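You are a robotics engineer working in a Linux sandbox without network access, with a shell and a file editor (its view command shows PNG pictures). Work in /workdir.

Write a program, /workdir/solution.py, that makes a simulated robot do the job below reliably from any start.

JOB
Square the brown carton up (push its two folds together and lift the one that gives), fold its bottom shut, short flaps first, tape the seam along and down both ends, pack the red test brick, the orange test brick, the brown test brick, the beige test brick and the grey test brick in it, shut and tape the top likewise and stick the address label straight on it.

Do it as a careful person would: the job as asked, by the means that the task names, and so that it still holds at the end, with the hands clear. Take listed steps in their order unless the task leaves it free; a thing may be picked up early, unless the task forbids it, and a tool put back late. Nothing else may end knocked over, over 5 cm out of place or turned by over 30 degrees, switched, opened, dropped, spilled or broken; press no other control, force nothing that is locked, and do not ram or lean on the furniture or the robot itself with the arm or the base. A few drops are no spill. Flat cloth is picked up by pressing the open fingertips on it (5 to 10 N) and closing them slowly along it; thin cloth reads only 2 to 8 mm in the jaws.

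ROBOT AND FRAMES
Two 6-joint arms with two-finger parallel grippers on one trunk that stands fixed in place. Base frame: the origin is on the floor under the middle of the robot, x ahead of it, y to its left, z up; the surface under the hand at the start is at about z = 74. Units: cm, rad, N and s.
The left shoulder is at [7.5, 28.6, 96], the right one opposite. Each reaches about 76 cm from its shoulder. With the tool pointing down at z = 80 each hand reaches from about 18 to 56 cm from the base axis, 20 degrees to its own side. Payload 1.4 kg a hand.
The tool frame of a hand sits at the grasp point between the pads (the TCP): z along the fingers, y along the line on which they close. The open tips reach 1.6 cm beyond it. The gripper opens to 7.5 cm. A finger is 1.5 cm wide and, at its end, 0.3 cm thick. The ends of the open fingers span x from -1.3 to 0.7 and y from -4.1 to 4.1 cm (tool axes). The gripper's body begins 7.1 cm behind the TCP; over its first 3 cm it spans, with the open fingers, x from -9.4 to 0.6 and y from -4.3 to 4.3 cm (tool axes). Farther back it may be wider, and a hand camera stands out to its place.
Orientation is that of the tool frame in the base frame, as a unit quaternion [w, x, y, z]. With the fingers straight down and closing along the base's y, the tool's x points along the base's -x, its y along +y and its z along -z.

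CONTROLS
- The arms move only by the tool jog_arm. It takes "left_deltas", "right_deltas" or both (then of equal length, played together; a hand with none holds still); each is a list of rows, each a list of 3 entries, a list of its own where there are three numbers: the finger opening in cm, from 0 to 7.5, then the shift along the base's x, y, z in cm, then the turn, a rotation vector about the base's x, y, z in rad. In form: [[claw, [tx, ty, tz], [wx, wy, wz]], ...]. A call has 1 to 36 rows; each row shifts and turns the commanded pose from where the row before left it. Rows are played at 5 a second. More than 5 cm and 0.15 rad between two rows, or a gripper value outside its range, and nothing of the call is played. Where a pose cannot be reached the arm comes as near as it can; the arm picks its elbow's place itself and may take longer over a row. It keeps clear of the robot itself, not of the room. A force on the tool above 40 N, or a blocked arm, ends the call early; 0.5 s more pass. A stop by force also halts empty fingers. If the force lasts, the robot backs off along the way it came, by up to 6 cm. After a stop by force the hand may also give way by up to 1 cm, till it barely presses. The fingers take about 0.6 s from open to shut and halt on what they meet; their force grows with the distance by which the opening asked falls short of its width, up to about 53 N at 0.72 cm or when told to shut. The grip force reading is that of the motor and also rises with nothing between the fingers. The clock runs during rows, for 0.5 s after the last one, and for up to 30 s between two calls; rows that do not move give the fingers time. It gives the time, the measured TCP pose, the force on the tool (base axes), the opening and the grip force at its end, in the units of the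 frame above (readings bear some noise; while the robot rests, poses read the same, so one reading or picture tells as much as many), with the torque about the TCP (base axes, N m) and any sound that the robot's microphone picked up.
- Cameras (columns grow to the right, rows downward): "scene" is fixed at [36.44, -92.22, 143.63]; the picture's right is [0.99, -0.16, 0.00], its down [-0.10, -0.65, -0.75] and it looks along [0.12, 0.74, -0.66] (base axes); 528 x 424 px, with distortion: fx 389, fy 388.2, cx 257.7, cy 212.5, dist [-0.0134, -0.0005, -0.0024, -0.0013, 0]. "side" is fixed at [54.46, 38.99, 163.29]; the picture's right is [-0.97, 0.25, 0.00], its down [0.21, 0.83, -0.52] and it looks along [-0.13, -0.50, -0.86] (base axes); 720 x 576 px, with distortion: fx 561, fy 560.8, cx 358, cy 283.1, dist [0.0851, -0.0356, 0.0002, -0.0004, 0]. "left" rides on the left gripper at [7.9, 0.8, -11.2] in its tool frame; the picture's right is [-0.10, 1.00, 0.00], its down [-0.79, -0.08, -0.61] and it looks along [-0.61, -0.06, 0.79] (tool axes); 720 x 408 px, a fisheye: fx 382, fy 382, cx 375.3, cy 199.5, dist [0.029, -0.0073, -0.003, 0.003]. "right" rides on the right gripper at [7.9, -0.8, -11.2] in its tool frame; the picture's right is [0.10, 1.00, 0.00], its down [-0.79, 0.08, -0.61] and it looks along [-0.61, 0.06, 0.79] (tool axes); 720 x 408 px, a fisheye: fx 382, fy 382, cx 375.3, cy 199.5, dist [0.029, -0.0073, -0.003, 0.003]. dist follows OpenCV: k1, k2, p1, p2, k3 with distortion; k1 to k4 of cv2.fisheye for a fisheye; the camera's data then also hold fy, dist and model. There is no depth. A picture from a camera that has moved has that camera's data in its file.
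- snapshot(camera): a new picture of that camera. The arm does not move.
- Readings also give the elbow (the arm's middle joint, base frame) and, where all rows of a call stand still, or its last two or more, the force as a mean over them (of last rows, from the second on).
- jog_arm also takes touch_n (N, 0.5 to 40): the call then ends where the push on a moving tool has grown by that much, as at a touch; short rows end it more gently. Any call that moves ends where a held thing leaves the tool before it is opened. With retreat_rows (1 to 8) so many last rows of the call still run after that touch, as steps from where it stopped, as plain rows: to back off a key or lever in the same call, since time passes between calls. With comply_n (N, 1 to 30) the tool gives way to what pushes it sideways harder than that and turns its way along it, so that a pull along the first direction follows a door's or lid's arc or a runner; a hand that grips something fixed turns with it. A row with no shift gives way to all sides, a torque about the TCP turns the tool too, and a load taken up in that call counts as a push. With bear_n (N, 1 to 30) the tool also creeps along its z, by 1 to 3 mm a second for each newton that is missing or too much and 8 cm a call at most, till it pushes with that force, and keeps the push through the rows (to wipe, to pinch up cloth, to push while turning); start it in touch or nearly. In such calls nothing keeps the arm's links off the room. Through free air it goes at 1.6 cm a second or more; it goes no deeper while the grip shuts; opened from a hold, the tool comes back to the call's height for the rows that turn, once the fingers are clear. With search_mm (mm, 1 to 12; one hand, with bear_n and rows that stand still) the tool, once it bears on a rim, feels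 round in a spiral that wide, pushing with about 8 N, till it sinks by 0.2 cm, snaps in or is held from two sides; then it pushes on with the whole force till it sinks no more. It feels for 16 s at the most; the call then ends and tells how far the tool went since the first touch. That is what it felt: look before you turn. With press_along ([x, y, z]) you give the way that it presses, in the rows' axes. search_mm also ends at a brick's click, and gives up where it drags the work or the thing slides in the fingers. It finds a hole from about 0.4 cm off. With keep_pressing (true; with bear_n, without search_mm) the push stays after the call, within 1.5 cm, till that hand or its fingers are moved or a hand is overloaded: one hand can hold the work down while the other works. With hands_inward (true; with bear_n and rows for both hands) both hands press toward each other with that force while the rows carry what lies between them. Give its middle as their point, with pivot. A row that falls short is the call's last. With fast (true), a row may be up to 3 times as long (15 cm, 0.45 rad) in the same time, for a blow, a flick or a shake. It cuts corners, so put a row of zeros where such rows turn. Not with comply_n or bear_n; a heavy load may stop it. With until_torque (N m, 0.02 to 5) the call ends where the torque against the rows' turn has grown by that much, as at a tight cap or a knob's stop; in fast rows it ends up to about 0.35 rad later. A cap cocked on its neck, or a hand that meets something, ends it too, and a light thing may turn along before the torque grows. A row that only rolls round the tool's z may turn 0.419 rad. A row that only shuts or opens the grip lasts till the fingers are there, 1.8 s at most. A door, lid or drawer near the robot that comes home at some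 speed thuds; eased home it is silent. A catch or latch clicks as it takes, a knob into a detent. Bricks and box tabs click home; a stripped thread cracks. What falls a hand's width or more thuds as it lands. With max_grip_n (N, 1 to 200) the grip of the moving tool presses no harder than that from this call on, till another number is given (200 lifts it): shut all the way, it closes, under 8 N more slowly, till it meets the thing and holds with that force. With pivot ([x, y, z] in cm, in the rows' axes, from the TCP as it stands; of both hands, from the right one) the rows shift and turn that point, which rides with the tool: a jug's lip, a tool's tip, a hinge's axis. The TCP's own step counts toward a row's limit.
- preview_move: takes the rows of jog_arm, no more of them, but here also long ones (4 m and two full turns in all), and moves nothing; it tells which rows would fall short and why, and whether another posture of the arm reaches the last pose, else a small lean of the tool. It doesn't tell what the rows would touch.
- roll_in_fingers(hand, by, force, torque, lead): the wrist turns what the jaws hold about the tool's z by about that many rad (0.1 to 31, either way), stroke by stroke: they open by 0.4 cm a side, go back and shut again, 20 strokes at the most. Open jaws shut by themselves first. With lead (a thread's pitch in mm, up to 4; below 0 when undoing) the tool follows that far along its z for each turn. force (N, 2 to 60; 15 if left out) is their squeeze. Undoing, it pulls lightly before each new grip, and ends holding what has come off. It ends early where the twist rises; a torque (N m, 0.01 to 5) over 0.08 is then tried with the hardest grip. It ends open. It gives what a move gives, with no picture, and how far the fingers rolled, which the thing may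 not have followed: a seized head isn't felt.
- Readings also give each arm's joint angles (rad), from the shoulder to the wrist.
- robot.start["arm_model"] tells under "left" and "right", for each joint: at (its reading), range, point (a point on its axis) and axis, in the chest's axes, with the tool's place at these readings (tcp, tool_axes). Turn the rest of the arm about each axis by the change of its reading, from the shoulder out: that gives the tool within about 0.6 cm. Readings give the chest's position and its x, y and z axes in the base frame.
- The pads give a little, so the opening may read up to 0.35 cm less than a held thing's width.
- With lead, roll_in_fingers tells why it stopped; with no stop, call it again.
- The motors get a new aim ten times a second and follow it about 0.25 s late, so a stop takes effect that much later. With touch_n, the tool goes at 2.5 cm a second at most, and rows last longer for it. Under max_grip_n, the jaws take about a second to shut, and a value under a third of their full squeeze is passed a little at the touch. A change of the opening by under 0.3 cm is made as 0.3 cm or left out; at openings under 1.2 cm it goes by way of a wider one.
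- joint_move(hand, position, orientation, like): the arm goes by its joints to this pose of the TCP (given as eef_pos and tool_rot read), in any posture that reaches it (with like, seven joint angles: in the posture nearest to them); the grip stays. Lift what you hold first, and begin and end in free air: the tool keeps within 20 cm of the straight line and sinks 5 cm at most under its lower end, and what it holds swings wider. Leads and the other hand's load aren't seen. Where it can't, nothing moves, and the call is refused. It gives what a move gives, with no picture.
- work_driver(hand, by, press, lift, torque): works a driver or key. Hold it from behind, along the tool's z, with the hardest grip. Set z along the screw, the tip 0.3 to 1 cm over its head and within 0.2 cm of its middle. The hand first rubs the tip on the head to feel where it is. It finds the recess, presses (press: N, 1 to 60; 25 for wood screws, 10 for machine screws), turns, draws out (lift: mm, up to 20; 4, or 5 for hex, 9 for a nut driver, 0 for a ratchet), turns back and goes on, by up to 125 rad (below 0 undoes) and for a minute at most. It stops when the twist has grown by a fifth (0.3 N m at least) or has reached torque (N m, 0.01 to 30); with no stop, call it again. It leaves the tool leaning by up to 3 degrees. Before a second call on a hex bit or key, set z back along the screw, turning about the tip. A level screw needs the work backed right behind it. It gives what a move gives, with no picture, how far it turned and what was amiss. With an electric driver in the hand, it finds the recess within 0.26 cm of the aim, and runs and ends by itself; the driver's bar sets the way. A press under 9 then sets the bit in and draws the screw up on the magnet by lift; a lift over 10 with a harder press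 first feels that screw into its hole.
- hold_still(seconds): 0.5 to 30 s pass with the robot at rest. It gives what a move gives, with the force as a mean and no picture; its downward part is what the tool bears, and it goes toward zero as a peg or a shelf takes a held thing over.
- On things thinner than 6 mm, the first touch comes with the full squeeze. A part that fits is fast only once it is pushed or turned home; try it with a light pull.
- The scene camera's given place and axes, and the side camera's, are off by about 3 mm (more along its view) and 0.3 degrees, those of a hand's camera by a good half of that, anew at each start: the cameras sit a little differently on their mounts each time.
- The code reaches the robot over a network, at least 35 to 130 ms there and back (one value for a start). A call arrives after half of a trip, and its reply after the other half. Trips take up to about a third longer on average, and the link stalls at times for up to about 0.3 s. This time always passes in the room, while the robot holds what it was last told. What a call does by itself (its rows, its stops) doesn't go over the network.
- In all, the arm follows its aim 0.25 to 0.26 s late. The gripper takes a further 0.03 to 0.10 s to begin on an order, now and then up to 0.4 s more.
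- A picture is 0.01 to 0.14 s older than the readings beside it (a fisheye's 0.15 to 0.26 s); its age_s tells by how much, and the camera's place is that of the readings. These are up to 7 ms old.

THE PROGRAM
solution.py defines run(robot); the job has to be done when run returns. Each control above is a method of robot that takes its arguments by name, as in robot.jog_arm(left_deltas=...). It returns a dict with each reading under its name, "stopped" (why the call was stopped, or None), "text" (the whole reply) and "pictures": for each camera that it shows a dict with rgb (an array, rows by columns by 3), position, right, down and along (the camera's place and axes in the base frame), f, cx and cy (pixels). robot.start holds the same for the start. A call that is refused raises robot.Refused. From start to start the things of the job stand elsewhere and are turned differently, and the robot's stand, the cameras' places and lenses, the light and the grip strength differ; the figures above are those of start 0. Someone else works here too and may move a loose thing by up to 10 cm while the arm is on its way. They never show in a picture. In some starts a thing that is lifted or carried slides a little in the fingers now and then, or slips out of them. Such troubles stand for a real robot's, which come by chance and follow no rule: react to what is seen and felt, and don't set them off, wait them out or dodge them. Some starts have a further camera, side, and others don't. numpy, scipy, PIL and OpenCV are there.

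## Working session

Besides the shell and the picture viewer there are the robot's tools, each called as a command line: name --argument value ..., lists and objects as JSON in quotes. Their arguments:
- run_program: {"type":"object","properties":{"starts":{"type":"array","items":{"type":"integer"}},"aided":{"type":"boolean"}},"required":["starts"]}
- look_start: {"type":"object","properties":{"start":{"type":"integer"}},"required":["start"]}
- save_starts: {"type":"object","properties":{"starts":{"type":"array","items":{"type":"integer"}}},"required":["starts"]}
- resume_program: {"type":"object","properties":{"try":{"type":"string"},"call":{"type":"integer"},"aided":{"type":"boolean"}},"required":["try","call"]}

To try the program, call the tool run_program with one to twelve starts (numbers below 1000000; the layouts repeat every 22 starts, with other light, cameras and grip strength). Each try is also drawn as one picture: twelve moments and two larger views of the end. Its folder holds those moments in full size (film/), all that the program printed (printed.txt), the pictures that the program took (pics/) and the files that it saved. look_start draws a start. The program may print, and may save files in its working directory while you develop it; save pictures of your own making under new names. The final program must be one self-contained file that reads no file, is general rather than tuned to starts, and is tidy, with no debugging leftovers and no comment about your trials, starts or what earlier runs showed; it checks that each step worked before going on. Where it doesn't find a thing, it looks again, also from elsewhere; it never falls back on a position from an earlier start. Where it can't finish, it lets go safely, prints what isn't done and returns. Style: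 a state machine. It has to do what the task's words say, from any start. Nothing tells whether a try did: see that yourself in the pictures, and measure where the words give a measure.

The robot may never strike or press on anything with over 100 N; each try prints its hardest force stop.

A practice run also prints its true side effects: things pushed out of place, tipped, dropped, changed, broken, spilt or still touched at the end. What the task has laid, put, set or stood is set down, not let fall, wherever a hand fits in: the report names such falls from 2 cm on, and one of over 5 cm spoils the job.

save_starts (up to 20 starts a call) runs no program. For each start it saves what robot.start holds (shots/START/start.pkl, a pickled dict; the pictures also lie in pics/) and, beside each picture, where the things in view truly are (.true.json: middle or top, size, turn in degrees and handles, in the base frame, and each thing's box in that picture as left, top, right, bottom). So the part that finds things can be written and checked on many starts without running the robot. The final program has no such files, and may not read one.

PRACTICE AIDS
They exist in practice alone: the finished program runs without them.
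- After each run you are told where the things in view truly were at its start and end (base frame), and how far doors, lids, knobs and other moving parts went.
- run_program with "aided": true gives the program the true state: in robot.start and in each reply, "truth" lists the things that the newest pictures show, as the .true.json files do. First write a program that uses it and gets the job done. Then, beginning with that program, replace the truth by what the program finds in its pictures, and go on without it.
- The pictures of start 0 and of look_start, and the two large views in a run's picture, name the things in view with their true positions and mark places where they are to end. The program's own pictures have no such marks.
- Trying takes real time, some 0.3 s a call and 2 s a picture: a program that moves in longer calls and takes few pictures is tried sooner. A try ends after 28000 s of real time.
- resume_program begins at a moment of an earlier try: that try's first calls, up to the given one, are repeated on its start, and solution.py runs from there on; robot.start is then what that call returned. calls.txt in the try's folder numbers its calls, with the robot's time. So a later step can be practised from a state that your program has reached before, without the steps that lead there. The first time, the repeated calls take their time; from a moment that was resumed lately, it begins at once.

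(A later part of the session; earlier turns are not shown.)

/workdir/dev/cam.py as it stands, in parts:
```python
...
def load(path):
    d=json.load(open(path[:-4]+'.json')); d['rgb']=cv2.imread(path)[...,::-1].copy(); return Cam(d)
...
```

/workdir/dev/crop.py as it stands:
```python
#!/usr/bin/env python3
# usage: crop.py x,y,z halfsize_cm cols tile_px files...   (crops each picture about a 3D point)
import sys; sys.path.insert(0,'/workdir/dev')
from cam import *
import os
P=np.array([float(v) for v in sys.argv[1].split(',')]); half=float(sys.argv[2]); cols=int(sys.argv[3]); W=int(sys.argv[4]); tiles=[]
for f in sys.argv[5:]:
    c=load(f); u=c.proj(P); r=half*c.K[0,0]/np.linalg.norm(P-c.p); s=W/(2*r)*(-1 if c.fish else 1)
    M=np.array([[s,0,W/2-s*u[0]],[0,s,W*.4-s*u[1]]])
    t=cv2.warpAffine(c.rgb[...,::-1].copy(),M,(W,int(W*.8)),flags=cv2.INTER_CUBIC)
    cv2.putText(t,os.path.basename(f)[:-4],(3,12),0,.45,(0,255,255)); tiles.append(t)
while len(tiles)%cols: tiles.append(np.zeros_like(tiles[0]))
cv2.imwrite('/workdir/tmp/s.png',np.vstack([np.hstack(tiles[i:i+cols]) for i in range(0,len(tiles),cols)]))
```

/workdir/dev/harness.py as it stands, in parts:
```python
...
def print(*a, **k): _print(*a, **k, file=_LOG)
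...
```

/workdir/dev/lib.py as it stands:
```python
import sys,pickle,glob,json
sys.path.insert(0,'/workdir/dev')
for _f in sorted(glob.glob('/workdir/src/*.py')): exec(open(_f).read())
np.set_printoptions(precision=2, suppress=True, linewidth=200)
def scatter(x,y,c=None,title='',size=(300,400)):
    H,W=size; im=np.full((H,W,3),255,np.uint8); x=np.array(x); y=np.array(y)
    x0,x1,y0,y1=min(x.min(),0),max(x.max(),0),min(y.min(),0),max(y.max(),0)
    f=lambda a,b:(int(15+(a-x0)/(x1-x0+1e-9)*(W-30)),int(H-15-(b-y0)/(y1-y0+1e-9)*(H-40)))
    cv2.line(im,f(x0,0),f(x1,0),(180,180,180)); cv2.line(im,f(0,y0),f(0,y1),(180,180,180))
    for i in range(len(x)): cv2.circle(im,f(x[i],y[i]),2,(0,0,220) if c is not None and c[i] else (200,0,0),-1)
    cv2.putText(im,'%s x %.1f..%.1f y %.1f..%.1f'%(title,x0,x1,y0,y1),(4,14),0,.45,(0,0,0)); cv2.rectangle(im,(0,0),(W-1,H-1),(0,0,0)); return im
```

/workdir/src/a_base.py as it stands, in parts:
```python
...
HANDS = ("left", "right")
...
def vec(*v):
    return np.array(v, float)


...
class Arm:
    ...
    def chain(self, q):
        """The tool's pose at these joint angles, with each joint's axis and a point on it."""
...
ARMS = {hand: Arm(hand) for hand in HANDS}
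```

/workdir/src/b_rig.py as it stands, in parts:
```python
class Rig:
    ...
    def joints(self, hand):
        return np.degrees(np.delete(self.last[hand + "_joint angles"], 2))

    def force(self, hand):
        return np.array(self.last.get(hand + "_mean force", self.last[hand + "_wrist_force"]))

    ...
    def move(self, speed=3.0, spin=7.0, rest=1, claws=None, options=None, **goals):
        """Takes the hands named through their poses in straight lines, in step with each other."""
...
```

```bash
cd /workdir; dev/o 260; d=$(dev/l); tail -1 $d/calls.txt; python3 dev/crop.py 39,-36,90 14 3 400 $(ls $d/pics/*.png | tail -6)
```

```text
   TRUE near kbf 31; kw 92; fbf 53; ftf -0; lbf 89; ltf -0; lw 88; carton [29.2, -22.7, 87.6] yaw -85.0 tilt 90; pe gun [39.3, -46.3, 98.0] yaw 92.0 tilt 90
   roller true [  0.1 -14.9  -5.9] read [ -1.7 -16.1  -5.8]
   TRUE pressed kbf 31; kw 92; fbf 53; ftf -0; lbf 89; ltf -0; lw 88; carton [29.8, -21.9, 87.6] yaw -84.0 tilt 90; pe gun [39.4, -43.9, 98.8] yaw 87.0 tilt 92
   roller true [  0.5 -13.2  -5.6] read [ -1.5 -12.8  -5.3]
   TRUE rolled kbf 31; kw 92; fbf 53; ftf -0; lbf 89; ltf -0; lw 88; carton [30.1, -21.7, 88.4] yaw -83.0 tilt 90; pe gun [39.6, -43.7, 101.7] yaw 86.0 tilt 93
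   roller true [  0.1 -13.   -2.8] read [ -1.1 -12.4  -2.2]
   TRUE off kbf 31; kw 92; fbf 53; ftf -0; lbf 89; ltf -0; lw 88; carton [30.1, -21.8, 87.6] yaw -83.0 tilt 90; pe gun [39.3, -45.9, 103.7] yaw 91.0 tilt 91
   roller true [  0.1 -14.4  -0.1] read [ -1.7 -15.9   0. ]
   TRUE off kbf 31; kw 92; fbf 53; ftf -0; lbf 89; ltf -0; lw 88; carton [30.1, -21.8, 87.6] yaw -83.0 tilt 90; pe gun [40.1, -50.1, 107.9] yaw 87.0 tilt 92
   roller true [  0.4 -18.7   4. ] read [ -1.  -20.2   4.2]
186 503.9 s snapshot
```

View /workdir/tmp/s.png

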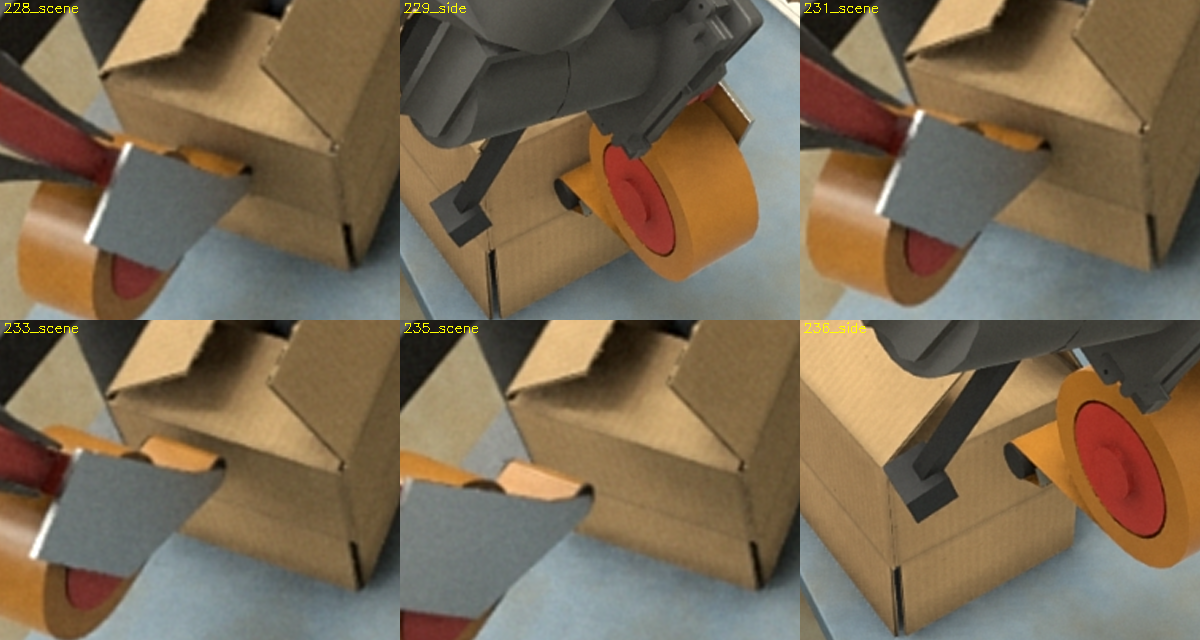

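```bash
cd /workdir; ls tmp/*.png | head -60; for r in runs/00[3-9]* runs/01[0-3]*; do echo $r $(ls $r/pics/*.png | wc -l); done
```

```text
tmp/ortho.png
tmp/s.png
tmp/s2.png
tmp/scene_a.png
tmp/scene_b.png
tmp/side_a.png
tmp/side_b.png
runs/003_start4 19
runs/004_start4 14
runs/005_start4 11
runs/006_start4 1
runs/007_start4 9
runs/008_start4 11
runs/009_start4 9
runs/010_start4 6
runs/011_start4 4
runs/012_start4 4
runs/013_start4 12
```

```bash
cd /workdir; cat dev/cam.py | head -60; python3 - <<'E'
import json,glob
for f in sorted(glob.glob('runs/00[3-9]*/pics/*.json')+glob.glob('runs/01[0-3]*/pics/*.json')):
    if 'true' in f or 'scene' in f or 'side' in f or '/000' in f: continue
    d=json.load(open(f)); print(f[5:],[round(v) for v in d['position']],[round(v,1) for v in d['along']])
E
```

```text
import numpy as np, cv2, json, pickle
class Cam:
    def __init__(s,d):
        s.p=np.array(d['position'],float); s.R=np.array([d['right'],d['down'],d['along']],float)
        s.K=np.array([[d['f'],0,d['cx']],[0,d.get('fy',d['f']),d['cy']],[0,0,1.]]); s.D=np.array(d.get('dist',[0,0,0,0,0]),float)
        s.fish=d.get('model')=='fisheye'; s.rgb=d.get('rgb')
    def proj(s,P):
        P=np.asarray(P,float); sh=P.shape[:-1]; c=(P.reshape(-1,3)-s.p)@s.R.T
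        if s.fish:
            r=np.hypot(c[:,0],c[:,1])+1e-12; t=np.arctan2(r,c[:,2]); k=s.D
            td=t*(1+k[0]*t**2+k[1]*t**4+k[2]*t**6+k[3]*t**8); x=c[:,0]/r*td; y=c[:,1]/r*td
        else:
            z=np.maximum(c[:,2],1e-3); a=c[:,0]/z; b=c[:,1]/z; r2=a*a+b*b; k=s.D
            g=1+k[0]*r2+k[1]*r2**2+k[4]*r2**3
            x=a*g+2*k[2]*a*b+k[3]*(r2+2*a*a); y=b*g+k[2]*(r2+2*b*b)+2*k[3]*a*b
        return np.stack([s.K[0,0]*x+s.K[0,2],s.K[1,1]*y+s.K[1,2]],-1).reshape(*sh,2)
    def ray(s,uv):
        uv=np.asarray(uv,float); sh=uv.shape[:-1]; u=uv.reshape(-1,1,2)
        if s.fish:
            x=(u[:,0,0]-s.K[0,2])/s.K[0,0]; y=(u[:,0,1]-s.K[1,2])/s.K[1,1]; td=np.hypot(x,y)+1e-12; t=td.copy(); k=s.D
            for _ in range(8): t=td/(1+k[0]*t**2+k[1]*t**4+k[2]*t**6+k[3]*t**8)
            d=np.stack([x/td*np.sin(t),y/td*np.sin(t),np.cos(t)],-1)
        else:
            n=cv2.undistortPoints(u,s.K,s.D).reshape(-1,2); d=np.c_[n,np.ones(len(n))]; d/=np.linalg.norm(d,axis=1)[:,None]
        return (d@s.R).reshape(*sh,3)
    def onz(s,uv,z):
        d=s.ray(uv); return s.p+d*((z-s.p[2])/d[...,2])[...,None]
    def ortho(s,z,x0,x1,y0,y1,res=0.1,img=None):
        # rows: x descending ; cols: y descending  (view from above, robot at the bottom)
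        xs=np.arange(x1,x0,-res); ys=np.arange(y1,y0,-res)
        X,Y=np.meshgrid(xs,ys,indexing='ij'); uv=s.proj(np.stack([X,Y,np.full_like(X,z)],-1)).astype(np.float32)
        return cv2.remap(s.rgb if img is None else img,uv[...,0],uv[...,1],cv2.INTER_LINEAR)
def load(path):
    d=json.load(open(path[:-4]+'.json')); d['rgb']=cv2.imread(path)[...,::-1].copy(); return Cam(d)
def tri(cams,uvs):
    A=np.zeros((3,3)); b=np.zeros(3)
    for c,u in zip(cams,uvs):
        d=c.ray(np.array(u,float)); M=np.eye(3)-np.outer(d,d); A+=M; b+=M@c.p
    return np.linalg.solve(A,b)
003_start4/pics/002_right.json [27, -21, 98] [0.9, 0.1, 0.3]
003_start4/pics/005_right.json [44, -21, 96] [0.9, 0.0, 0.4]
003_start4/pics/007_right.json [49, -11, 96] [0.9, 0.1, 0.4]
003_start4/pics/009_right.json [49, -31, 95] [0.9, 0.0, 0.3]
003_start4/pics/012_right.json [48, -21, 88] [1.0, 0.1, 0.2]
003_start4/pics/014_right.json [39, -41, 107] [0.8, 0.1, -0.6]
003_start4/pics/016_right.json [43, -46, 104] [0.8, 0.0, -0.6]
003_start4/pics/019_right.json [33, -46, 102] [0.7, 0.1, -0.7]
003_start4/pics/021_right.json [52, -23, 92] [0.1, -1.0, -0.1]
003_start4/pics/024_right.json [57, -23, 92] [0.1, -1.0, -0.1]
003_start4/pics/030_right.json [42, -59, 101] [0.5, 0.7, -0.5]
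003_start4/pics/034_left.json [35, 14, 96] [0.9, -0.1, -0.4]
003_start4/pics/036_left.json [35, 14, 84] [1.0, -0.1, 0.1]
004_start4/pics/005_left.json [45, 14, 86] [0.1, -0.8, -0.6]
004_start4/pics/006_right.json [45, -54, 86] [0.1, 0.8, -0.6]
004_start4/pics/013_left.json [46, 12, 86] [0.1, -0.8, -0.5]
004_start4/pics/014_right.json [46, -53, 85] [0.1, 0.8, -0.6]
004_start4/pics/025_left.json [46, 11, 86] [0.1, -0.8, -0.5]
004_start4/pics/026_right.json [45, -51, 87] [0.1, 0.8, -0.6]
005_start4/pics/018_left.json [46, 14, 84] [0.1, -0.8, -0.6]
005_start4/pics/019_right.json [45, -54, 84] [0.1, 0.8, -0.5]
005_start4/pics/029_left.json [45, 13, 85] [0.1, -0.8, -0.6]
005_start4/pics/030_right.json [45, -53, 85] [0.1, 0.8, -0.6]
005_start4/pics/037_left.json [46, 12, 85] [0.1, -0.8, -0.6]
005_start4/pics/038_right.json [45, -51, 86] [0.1, 0.8, -0.6]
007_start4/pics/010_left.json [44, -4, 88] [0.3, 0.4, -0.9]
007_start4/pics/011_right.json [44, -37, 89] [0.3, -0.4, -0.9]
007_start4/pics/024_left.json [44, -4, 88] [0.3, 0.4, -0.9]
007_start4/pics/025_right.json [43, -21, 103] [0.3, -0.3, -0.9]
008_start4/pics/002_right.json [31, -52, 101] [0.8, -0.0, -0.6]
008_start4/pics/005_right.json [43, -52, 96] [0.9, -0.0, -0.5]
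008_start4/pics/007_right.json [51, -52, 90] [0.9, -0.0, -0.3]
008_start4/pics/009_right.json [29, -53, 98] [0.7, 0.0, -0.7]
008_start4/pics/013_left.json [36, 25, 97] [0.3, -1.0, 0.1]
008_start4/pics/016_left.json [36, 25, 97] [0.3, -1.0, 0.1]
008_start4/pics/018_left.json [36, 25, 97] [0.3, -1.0, 0.1]
009_start4/pics/010_left.json [38, 4, 84] [0.8, -0.3, -0.6]
009_start4/pics/011_right.json [37, -45, 84] [0.8, 0.3, -0.6]
009_start4/pics/024_left.json [38, 4, 84] [0.8, -0.3, -0.6]
009_start4/pics/025_right.json [40, -35, 100] [0.9, -0.0, -0.4]
010_start4/pics/025_left.json [38, 1, 86] [0.7, -0.1, -0.7]
010_start4/pics/026_right.json [39, -40, 86] [0.8, 0.0, -0.6]
010_start4/pics/033_left.json [38, 1, 86] [0.7, -0.1, -0.7]
010_start4/pics/034_right.json [39, -39, 90] [0.8, 0.0, -0.6]
011_start4/pics/042_left.json [38, 4, 85] [0.7, -0.2, -0.7]
011_start4/pics/043_right.json [39, -30, 100] [0.8, 0.3, -0.6]
013_start4/pics/004_right.json [31, -59, 90] [0.8, 0.2, -0.5]
013_start4/pics/006_right.json [31, -59, 84] [0.8, 0.2, -0.5]
013_start4/pics/010_right.json [31, -59, 86] [0.8, 0.2, -0.6]
013_start4/pics/018_right.json [37, -70, 93] [0.4, 0.8, -0.5]
013_start4/pics/023_right.json [44, -55, 99] [-0.2, -0.4, -0.9]
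013_start4/pics/028_right.json [44, -55, 89] [-0.1, -0.4, -0.9]
013_start4/pics/030_right.json [44, -55, 92] [-0.2, -0.4, -0.9]
```

```bash
cd /workdir; python3 - <<'E'
import cv2,numpy as np
a=cv2.imread('runs/003_start4/pics/009_right.png')[::-1,::-1]; b=cv2.imread('runs/003_start4/pics/005_right.png')[::-1,::-1]
c=cv2.imread('runs/013_start4/pics/028_right.png')[::-1,::-1]; d=cv2.imread('runs/003_start4/pics/030_right.png')[::-1,::-1]
cv2.imwrite('tmp/s.png',np.vstack([np.hstack([a,b]),np.hstack([c,d])]))
E
```

```text
(no output)
```

View /workdir/tmp/s.png

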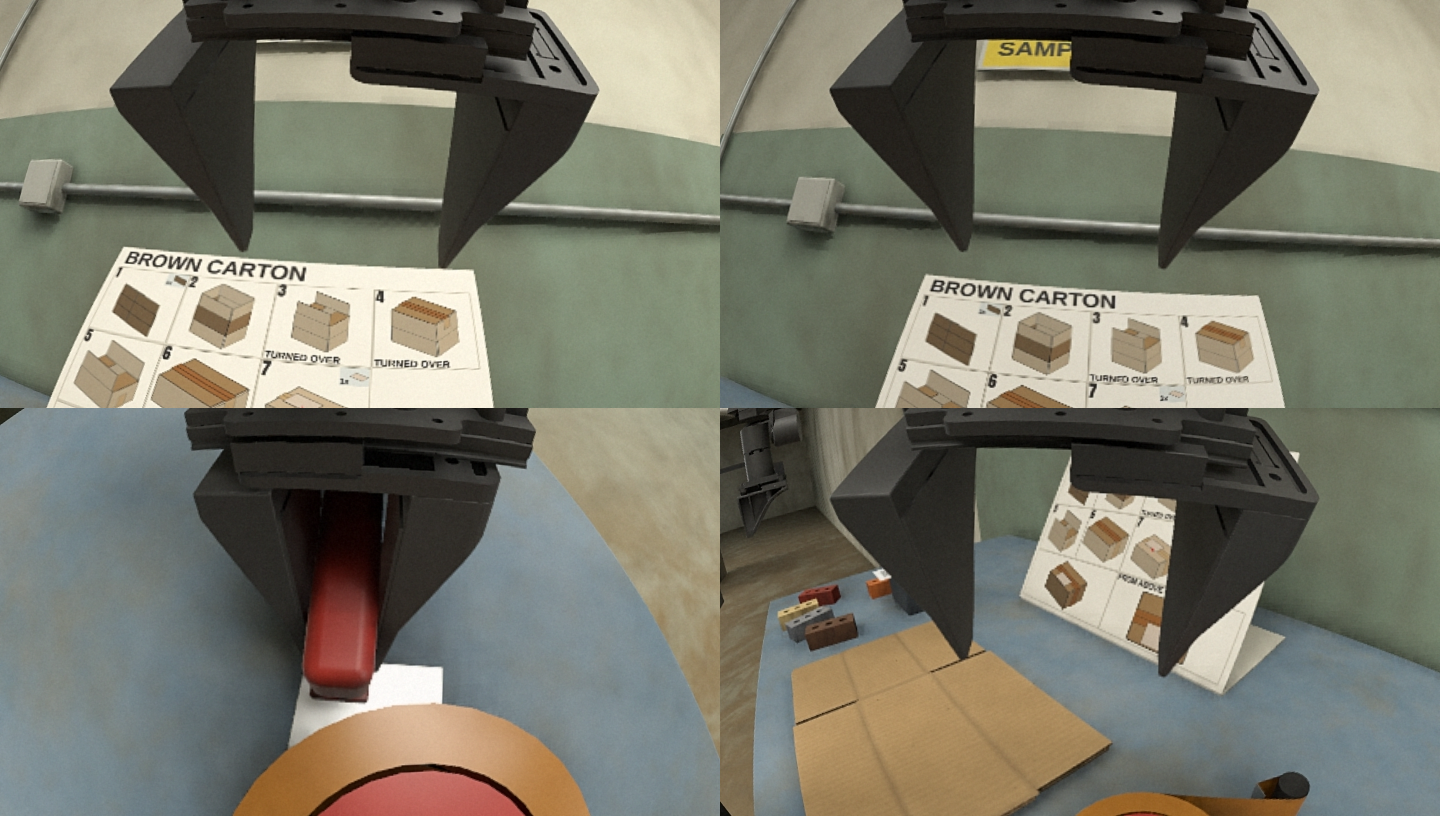

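```bash
cd /workdir; cat dev/ident.py; cat exps/e11.py | head -40; ls runs/015_start4 runs/034_start4
```

```text
exec(open('dev/lib.py').read())
D=[]
for r in sys.argv[1:]:
    _,saved=pickle.load(open(glob.glob(f'runs/{r}_*/ckpt.pkl')[0],'rb'))
    for n,b in saved.items():
        st=pickle.loads(b); l=st['last']
        if 'short' in l['text'] or l['stopped']: continue
        for h in HANDS:
            A=ARMS[h]; q=np.degrees(np.delete(l[h+'_joint angles'],2)); qc,_=A.solve(Pose(*st['aim'][h]))
            tool,ax,pt=A.chain(q)
            assert np.linalg.norm(tool.p-l[h+'_eef_pos'])<.2,(tool.p,l[h+'_eef_pos'])
            F=np.array(l[h+'_wrist_force']); M=np.array(l[h+'_moment'])
            tau=np.cross(ax,(tool.p-pt)/100)@F+ax@M
            D.append(np.r_[h=='left',qc-q,tau])
D=np.unique(np.array(D),axis=0)
T=[scatter(D[:,1+i],-D[:,7+i],D[:,0],'j%d k=%.1f'%(i+1,-np.polyfit(np.radians(D[:,1+i]),D[:,7+i],1)[0])) for i in range(6)]
cv2.imwrite('tmp/s.png',np.vstack([np.hstack(T[:3]),np.hstack(T[3:])]))
def experiment(spy, rig):
    B=gun_grip(15,True,at=-19.3)
    def P(y,z,h,x=50): return gun_upright(vec(x,y,z),Y,h)*B
    def st(tag):
        g=rig.pose('right')*B.inv(); t=true_gun(spy,g); print('  ',tag,'read',g.p,'true',t.p,'axis',t.R[:,2]); return t
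    def level():
        for i in range(2):
            t=st('lvl'); a=math.degrees(math.asin(t.R[2,2]))
            if abs(a)<1: break
            rig.move(right=rig.aim['right'].turned(turn(Y,-a*1.2),(rig.aim['right']*B.inv()).p),rest=2)
    spy.snapshot(camera='right')
    for h,press,x in ((80,3,54),(45,3,49),(45,6,44)):
        rig.move(right=P(-37,83,h,x),spin=5); rig.settle(right=P(-37,83,h,x)); level()
        rig.move(right=rig.aim['right'].shifted([0,0,-6-press]),speed=1,rest=3); level()
        rig.move(right=rig.aim['right'],rest=6)
        rig.move(right=rig.aim['right'].shifted([0,12,0]),speed=.5,rest=3); st('pulled')
        spy.snapshot(camera='side'); spy.snapshot(camera='right')
        rig.move(right=rig.aim['right'].shifted([0,0,7+press]),speed=.6,rest=3); st('lifted')
        spy.snapshot(camera='side'); spy.snapshot(camera='right')
runs/015_start4:
calls.txt
ckpt.pkl
film
film.png
log.txt
pics
printed.txt
solution.py

runs/034_start4:
calls.txt
ckpt.pkl
film
film.png
log.txt
pics
printed.txt
solution.py
```

```bash
cd /workdir; dev/x <<'E'
def experiment(spy, rig):
    spy.verbose=False; rng=np.random.default_rng(1); D=[]
    base={'left':[(10,20,80,20,80,0),(35,35,75,15,55,-20),(5,35,70,40,90,30)],'right':[(0,20,80,20,80,0),(0,35,70,15,90,-20),(-25,35,70,40,70,60)]}
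    for b in range(3):
        for k in range(16):
            qs={h:vec(*base[h][b])+rng.uniform(-1,1,6)*vec(5,4,5,8,8,10)*(1 if k%4<2 else .35) for h in HANDS} if k%4!=3 else {h:qs[h]+rng.uniform(-1,1,6)*vec(2,2,2,3,3,3) for h in HANDS}
            P={h:ARMS[h].chain(qs[h])[0] for h in HANDS}
            assert min(p.p[2] for p in P.values())>88,[p.p for p in P.values()]
            q0={h:rig.joints(h) for h in HANDS}
            rig.move(rest=1,speed=(3 if k%2 else 1.2),**P)
            for h in HANDS: D.append(np.r_[h=='left',qs[h],rig.joints(h),q0[h],rig.force(h),rig.last[h+'_moment']])
    np.save('ident.npy',np.array(D))
E
```

```text
built e31
```

run_program --starts '[4,27,31]' --aided true

```text
start 4: the program ran to its end; ended at 92 s after 48 calls; force stops 0; side effects: none; picture: runs/035_start4/film.png
truly, at the start (base frame, cm): brown carton middle [47.0, -11.5, 74.2], turned -90.0 degrees; test brick middle [41.1, 32.6, 75.6], turned -29.0 degrees; brown carton inside top [42.5, -11.5, 82.8], turned -90.0 degrees; test brick middle [56.7, 25.4, 75.6], turned 179.0 degrees; test brick middle [41.7, 8.1, 75.6], turned 173.0 degrees; test brick middle [36.0, 24.0, 75.6], turned 2.0 degrees; test brick middle [38.1, 16.0, 75.6], turned 20.0 degrees; address label middle [58.5, 13.0, 81.5], turned -90.0 degrees; brown carton left bottom flap middle [38.0, -8.0, 74.9], turned to 0.0 degrees (shut 90.0, open 0.0); brown carton front bottom flap middle [37.6, -11.5, 74.2], turned to 0.0 degrees (shut 90.0, open 0.0); brown carton left wall middle [47.0, -8.0, 74.9], turned to 2.0 degrees (shut 90.0, open 0.0); brown carton back bottom flap middle [37.6, -28.5, 75.2], turned to 0.0 degrees (shut 90.0, open 0.0); brown carton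 right bottom flap middle [38.0, -32.0, 74.5], turned to -0.0 degrees (shut 90.0, open 0.0); brown carton left top flap middle [56.0, -8.0, 74.9], turned to 0.0 degrees (shut 90.0, open 0.0); brown carton back wall middle [47.0, -28.5, 75.2], turned to 178.0 degrees (shut 90.0, open 0.0); label feeder middle [61.1, 13.0, 77.7], turned -90.0 degrees
truly, at the end (base frame, cm): brown carton middle [47.0, -11.5, 74.2], turned -90.0 degrees; test brick middle [41.1, 32.6, 75.6], turned -29.0 degrees; brown carton inside top [42.5, -11.5, 82.8], turned -90.0 degrees; test brick middle [56.7, 25.4, 75.6], turned 179.0 degrees; test brick middle [41.7, 8.1, 75.6], turned 173.0 degrees; test brick middle [36.0, 24.0, 75.6], turned 2.0 degrees; test brick middle [38.1, 16.0, 75.6], turned 20.0 degrees; address label middle [58.5, 13.0, 81.5], turned -90.0 degrees; label feeder middle [61.1, 13.0, 77.7], turned -90.0 degrees; red tape gun middle [48.4, -53.6, 76.9], turned 10.0 degrees; brown carton right top flap middle [56.0, -32.0, 74.5], turned to -0.0 degrees (shut 90.0, open 0.0); brown carton back top flap middle [56.4, -28.5, 75.2], turned to 0.0 degrees (shut 90.0, open 0.0); brown carton right wall middle [47.0, -32.0, 74.5], turned to 2.0 degrees (shut 90.0, open 0.0); brown carton back wall middle [47.0, -28.5, 75.2], turned to 178.0 degrees (shut 90.0, open 0.0); brown carton right bottom flap middle [38.0, -32.0, 74.5], turned to -0.0 degrees (shut 90.0, open 0.0); brown carton back bottom flap middle [37.6, -28.5, 75.2], turned to 0.0 degrees (shut 90.0, open 0.0)
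truly, parts that move: brown carton left bottom flap turns from 90 (shut) to 0 (open) degrees: 0 at the start, 0 to 0 on the way, 0 at the end; brown carton front bottom flap turns from 90 (shut) to 0 (open) degrees: 0 at the start, 0 to 0 on the way, 0 at the end; brown carton left wall turns from 90 (shut) to 0 (open) degrees: 2 at the start, 2 to 2 on the way, 2 at the end; brown carton back bottom flap turns from 90 (shut) to 0 (open) degrees: 0 at the start, 0 to 0 on the way, 0 at the end; brown carton right bottom flap turns from 90 (shut) to 0 (open) degrees: -0 at the start, -0 to -0 on the way, -0 at the end; brown carton left top flap turns from 90 (shut) to 0 (open) degrees: 0 at the start, 0 to 0 on the way, 0 at the end; brown carton back wall turns from 90 (shut) to 0 (open) degrees: 178 at the start, 178 to 178 on the way, 178 at the end; brown carton back top flap turns from 90 (shut) to 0 (open) degrees: 0 at the start, 0 to 0 on the way, 0 at the end

start 27: the program ran to its end; ended at 90 s after 48 calls; force stops 0; side effects: none; picture: runs/035_start27/film.png
truly, at the start (base frame, cm): brown carton middle [52.0, -26.5, 74.2], turned -90.0 degrees; test brick middle [41.5, 0.0, 75.6], turned 161.0 degrees; brown carton inside top [47.5, -26.5, 82.8], turned -90.0 degrees; test brick middle [62.4, 11.6, 75.6], turned 161.0 degrees; test brick middle [46.0, -10.4, 75.6], turned 5.0 degrees; test brick middle [50.2, 13.1, 75.6], turned 167.0 degrees; test brick middle [55.0, -6.0, 75.6], turned -97.0 degrees; address label middle [63.5, -2.0, 81.5], turned -90.0 degrees; brown carton left bottom flap middle [43.0, -23.0, 74.9], turned to 0.0 degrees (shut 90.0, open 0.0); brown carton front bottom flap middle [42.6,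 -26.5, 74.2], turned to 0.0 degrees (shut 90.0, open 0.0); brown carton left wall middle [52.0, -23.0, 74.9], turned to 2.0 degrees (shut 90.0, open 0.0); brown carton back bottom flap middle [42.6, -43.5, 75.2], turned to 0.0 degrees (shut 90.0, open 0.0); brown carton back wall middle [52.0, -43.5, 75.2], turned to 178.0 degrees (shut 90.0, open 0.0); brown carton left top flap middle [61.0, -23.0, 74.9], turned to 0.0 degrees (shut 90.0, open 0.0); brown carton front top flap middle [61.4, -26.5, 74.2], turned to 0.0 degrees (shut 90.0, open 0.0); brown carton back top flap middle [61.4, -43.5, 75.2], turned to 0.0 degrees (shut 90.0, open 0.0)
truly, at the end (base frame, cm): brown carton middle [52.0, -26.5, 74.2], turned -90.0 degrees; test brick middle [41.5, 0.0, 75.6], turned 161.0 degrees; brown carton inside top [47.5, -26.5, 82.8], turned -90.0 degrees; test brick middle [62.4, 11.6, 75.6], turned 161.0 degrees; test brick middle [46.0, -10.4, 75.6], turned 5.0 degrees; test brick middle [50.2, 13.1, 75.6], turned 167.0 degrees; test brick middle [55.0, -6.0, 75.6], turned -97.0 degrees; address label middle [63.5, -2.0, 81.5], turned -90.0 degrees; brown carton back top flap middle [61.4, -43.5, 75.2], turned to 0.0 degrees (shut 90.0, open 0.0); brown carton back wall middle [52.0, -43.5, 75.2], turned to 178.0 degrees (shut 90.0, open 0.0); brown carton back bottom flap middle [42.6, -43.5, 75.2], turned to 0.0 degrees (shut 90.0, open 0.0); brown carton front top flap middle [61.4, -26.5, 74.2], turned to 0.0 degrees (shut 90.0, open 0.0); label feeder middle [66.1, -2.0, 77.7], turned -90.0 degrees; red tape gun middle [53.4, -68.6, 76.9], turned 10.0 degrees; brown carton left top flap middle [61.0, -23.0, 74.9], turned to 0.0 degrees (shut 90.0, open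 0.0); brown carton left wall middle [52.0, -23.0, 74.9], turned to 2.0 degrees (shut 90.0, open 0.0)
truly, parts that move: brown carton left bottom flap turns from 90 (shut) to 0 (open) degrees: 0 at the start, 0 to 0 on the way, 0 at the end; brown carton front bottom flap turns from 90 (shut) to 0 (open) degrees: 0 at the start, 0 to 0 on the way, 0 at the end; brown carton left wall turns from 90 (shut) to 0 (open) degrees: 2 at the start, 2 to 2 on the way, 2 at the end; brown carton back bottom flap turns from 90 (shut) to 0 (open) degrees: 0 at the start, 0 to 0 on the way, 0 at the end; brown carton back wall turns from 90 (shut) to 0 (open) degrees: 178 at the start, 178 to 178 on the way, 178 at the end; brown carton left top flap turns from 90 (shut) to 0 (open) degrees: 0 at the start, 0 to 0 on the way, 0 at the end; brown carton front top flap turns from 90 (shut) to 0 (open) degrees: 0 at the start, 0 to 0 on the way, 0 at the end; brown carton back top flap turns from 90 (shut) to 0 (open) degrees: 0 at the start, 0 to 0 on the way, 0 at the end

start 31: the program ran to its end; ended at 89 s after 49 calls; force stops 0; side effects: none; picture: runs/035_start31/film.png
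truly, at the start (base frame, cm): brown carton middle [50.5, -13.4, 74.2], turned -92.0 degrees; test brick middle [32.8, 2.6, 75.6], turned 50.0 degrees; brown carton inside top [46.0, -13.3, 82.8], turned -92.0 degrees; test brick middle [36.0, 17.0, 75.6], turned -2.0 degrees; test brick middle [49.3, 6.5, 75.6], turned -71.0 degrees; test brick middle [35.0, 32.3, 75.6], turned -88.0 degrees; test brick middle [51.2, 27.0, 75.6], turned 99.0 degrees; address label middle [58.5, 13.0, 81.5], turned -90.0 degrees; brown carton left bottom flap middle [41.6, -9.6, 74.9], turned to 0.0 degrees (shut 90.0, open 0.0); brown carton front bottom flap middle [41.1, -13.1, 74.2], turned to 0.0 degrees (shut 90.0, open 0.0); brown carton left wall middle [50.6, -9.9, 74.9], turned to 2.0 degrees (shut 90.0, open 0.0); brown carton back bottom flap middle [40.5, -30.1, 75.2], turned to 0.0 degrees (shut 90.0, open 0.0); label feeder middle [61.1, 13.0, 77.7], turned -90.0 degrees; brown carton right bottom flap middle [40.8, -33.6, 74.5], turned to -0.0 degrees (shut 90.0, open 0.0); brown carton left top flap middle [59.6, -10.3, 74.9], turned to 0.0 degrees (shut 90.0, open 0.0); brown carton back wall middle [49.9, -30.4, 75.2], turned to 178.0 degrees (shut 90.0, open 0.0)
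truly, at the end (base frame, cm): brown carton middle [50.5, -13.4, 74.2], turned -92.0 degrees; test brick middle [32.8, 2.6, 75.6], turned 50.0 degrees; brown carton inside top [46.0, -13.3, 82.8], turned -92.0 degrees; test brick middle [36.0, 17.0, 75.6], turned -2.0 degrees; test brick middle [49.3, 6.5, 75.6], turned -71.0 degrees; test brick middle [35.0, 32.3, 75.6], turned -88.0 degrees; test brick middle [51.2, 27.0, 75.6], turned 99.0 degrees; address label middle [58.5, 13.0, 81.5], turned -90.0 degrees; label feeder middle [61.1, 13.0, 77.7], turned -90.0 degrees; red tape gun middle [48.4, -53.6, 76.9], turned 10.0 degrees; brown carton right top flap middle [58.8, -34.3, 74.5], turned to -0.0 degrees (shut 90.0, open 0.0); brown carton back top flap middle [59.3, -30.8, 75.2], turned to 0.0 degrees (shut 90.0, open 0.0); brown carton right wall middle [49.8, -34.0, 74.5], turned to 2.0 degrees (shut 90.0, open 0.0); brown carton back wall middle [49.9, -30.4, 75.2], turned to 178.0 degrees (shut 90.0, open 0.0); brown carton right bottom flap middle [40.8, -33.6, 74.5], turned to -0.0 degrees (shut 90.0, open 0.0); brown carton back bottom flap middle [40.5, -30.1, 75.2], turned to 0.0 degrees (shut 90.0, open 0.0)
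truly, parts that move: brown carton left bottom flap turns from 90 (shut) to 0 (open) degrees: 0 at the start, 0 to 0 on the way, 0 at the end; brown carton front bottom flap turns from 90 (shut) to 0 (open) degrees: 0 at the start, 0 to 0 on the way, 0 at the end; brown carton left wall turns from 90 (shut) to 0 (open) degrees: 2 at the start, 2 to 2 on the way, 2 at the end; brown carton back bottom flap turns from 90 (shut) to 0 (open) degrees: 0 at the start, 0 to 0 on the way, 0 at the end; brown carton right bottom flap turns from 90 (shut) to 0 (open) degrees: -0 at the start, -0 to -0 on the way, -0 at the end; brown carton left top flap turns from 90 (shut) to 0 (open) degrees: 0 at the start, 0 to 0 on the way, 0 at the end; brown carton back wall turns from 90 (shut) to 0 (open) degrees: 178 at the start, 178 to 178 on the way, 178 at the end; brown carton front top flap turns from 90 (shut) to 0 (open) degrees: 0 at the start, 0 to 0 on the way, 0 at the end
```

```bash
cd /workdir; cat > tmp/id.py <<'E'
exec(open('dev/lib.py').read())
T=[]
for s in (4,27,31):
    D=np.load(f'runs/035_start{s}/ident.npy')
    for left in (0,1):
        d=D[D[:,0]==left]; qc,q,q0=d[:,1:7],d[:,7:13],d[:,13:19]; e=qc-q; mv=q-q0
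        A=ARMS['left' if left else 'right']; out=[]
        g=np.array([(lambda t:np.cross(t[1],t[0]((-4,0,-14))-t[2])@Z)(A.chain(x)) for x in q])
        for j in range(6):
            m=np.abs(mv[:,j])>.5
            M=np.c_[np.sign(mv[m,j]),g[m,j]/50 if j else 0*g[m,j],np.ones(m.sum())]; c=np.linalg.lstsq(M,e[m,j],rcond=None)[0]
            out.append('%.2f %.2f %.2f (%.2f)'%(*c,(e[m,j]-M@c).std()))
            if s==4 and left: T.append(scatter(mv[:,j],e[:,j],title='j%d'%(j+1)))
        print(s,left,' | '.join(out))
cv2.imwrite('tmp/s.png',np.vstack([np.hstack(T[:3]),np.hstack(T[3:])]))
E
python3 tmp/id.py
```

```text
4 0 0.26 0.00 0.18 (0.12) | 0.93 -0.92 -0.75 (0.27) | 0.32 8.27 5.05 (0.40) | 0.56 -3.03 -0.37 (0.35) | 0.40 23.86 0.32 (0.14) | 0.38 -10.19 0.06 (0.13)
4 1 0.25 0.00 -0.29 (0.15) | 0.90 -3.28 -2.84 (0.17) | 0.33 1.97 0.50 (0.38) | 0.56 -5.13 -0.25 (0.37) | 0.55 -9.05 -0.44 (0.20) | 0.42 -116.94 0.01 (0.23)
27 0 0.29 0.00 -0.05 (0.15) | 0.93 0.41 0.70 (0.32) | 0.27 6.54 3.53 (0.45) | 0.59 -2.95 -0.25 (0.29) | 0.47 16.22 0.06 (0.20) | 0.36 -12.53 0.05 (0.15)
27 1 0.27 0.00 -0.20 (0.14) | 0.88 -1.59 -1.89 (0.21) | 0.39 8.21 5.35 (0.41) | 0.63 -6.60 -0.96 (0.42) | 0.45 -3.14 -0.31 (0.15) | 0.55 -201.33 0.07 (0.16)
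31 0 0.27 0.00 0.28 (0.14) | 0.93 0.42 0.55 (0.29) | 0.31 6.06 3.56 (0.48) | 0.54 3.94 0.55 (0.28) | 0.55 16.06 0.38 (0.20) | 0.45 -12.67 0.33 (0.16)
31 1 0.20 0.00 0.05 (0.16) | 0.82 -0.72 -0.37 (0.39) | 0.48 -4.03 -3.75 (0.45) | 0.56 3.28 1.14 (0.38) | 0.46 -4.49 0.06 (0.24) | 0.50 -85.13 -0.12 (0.24)
```

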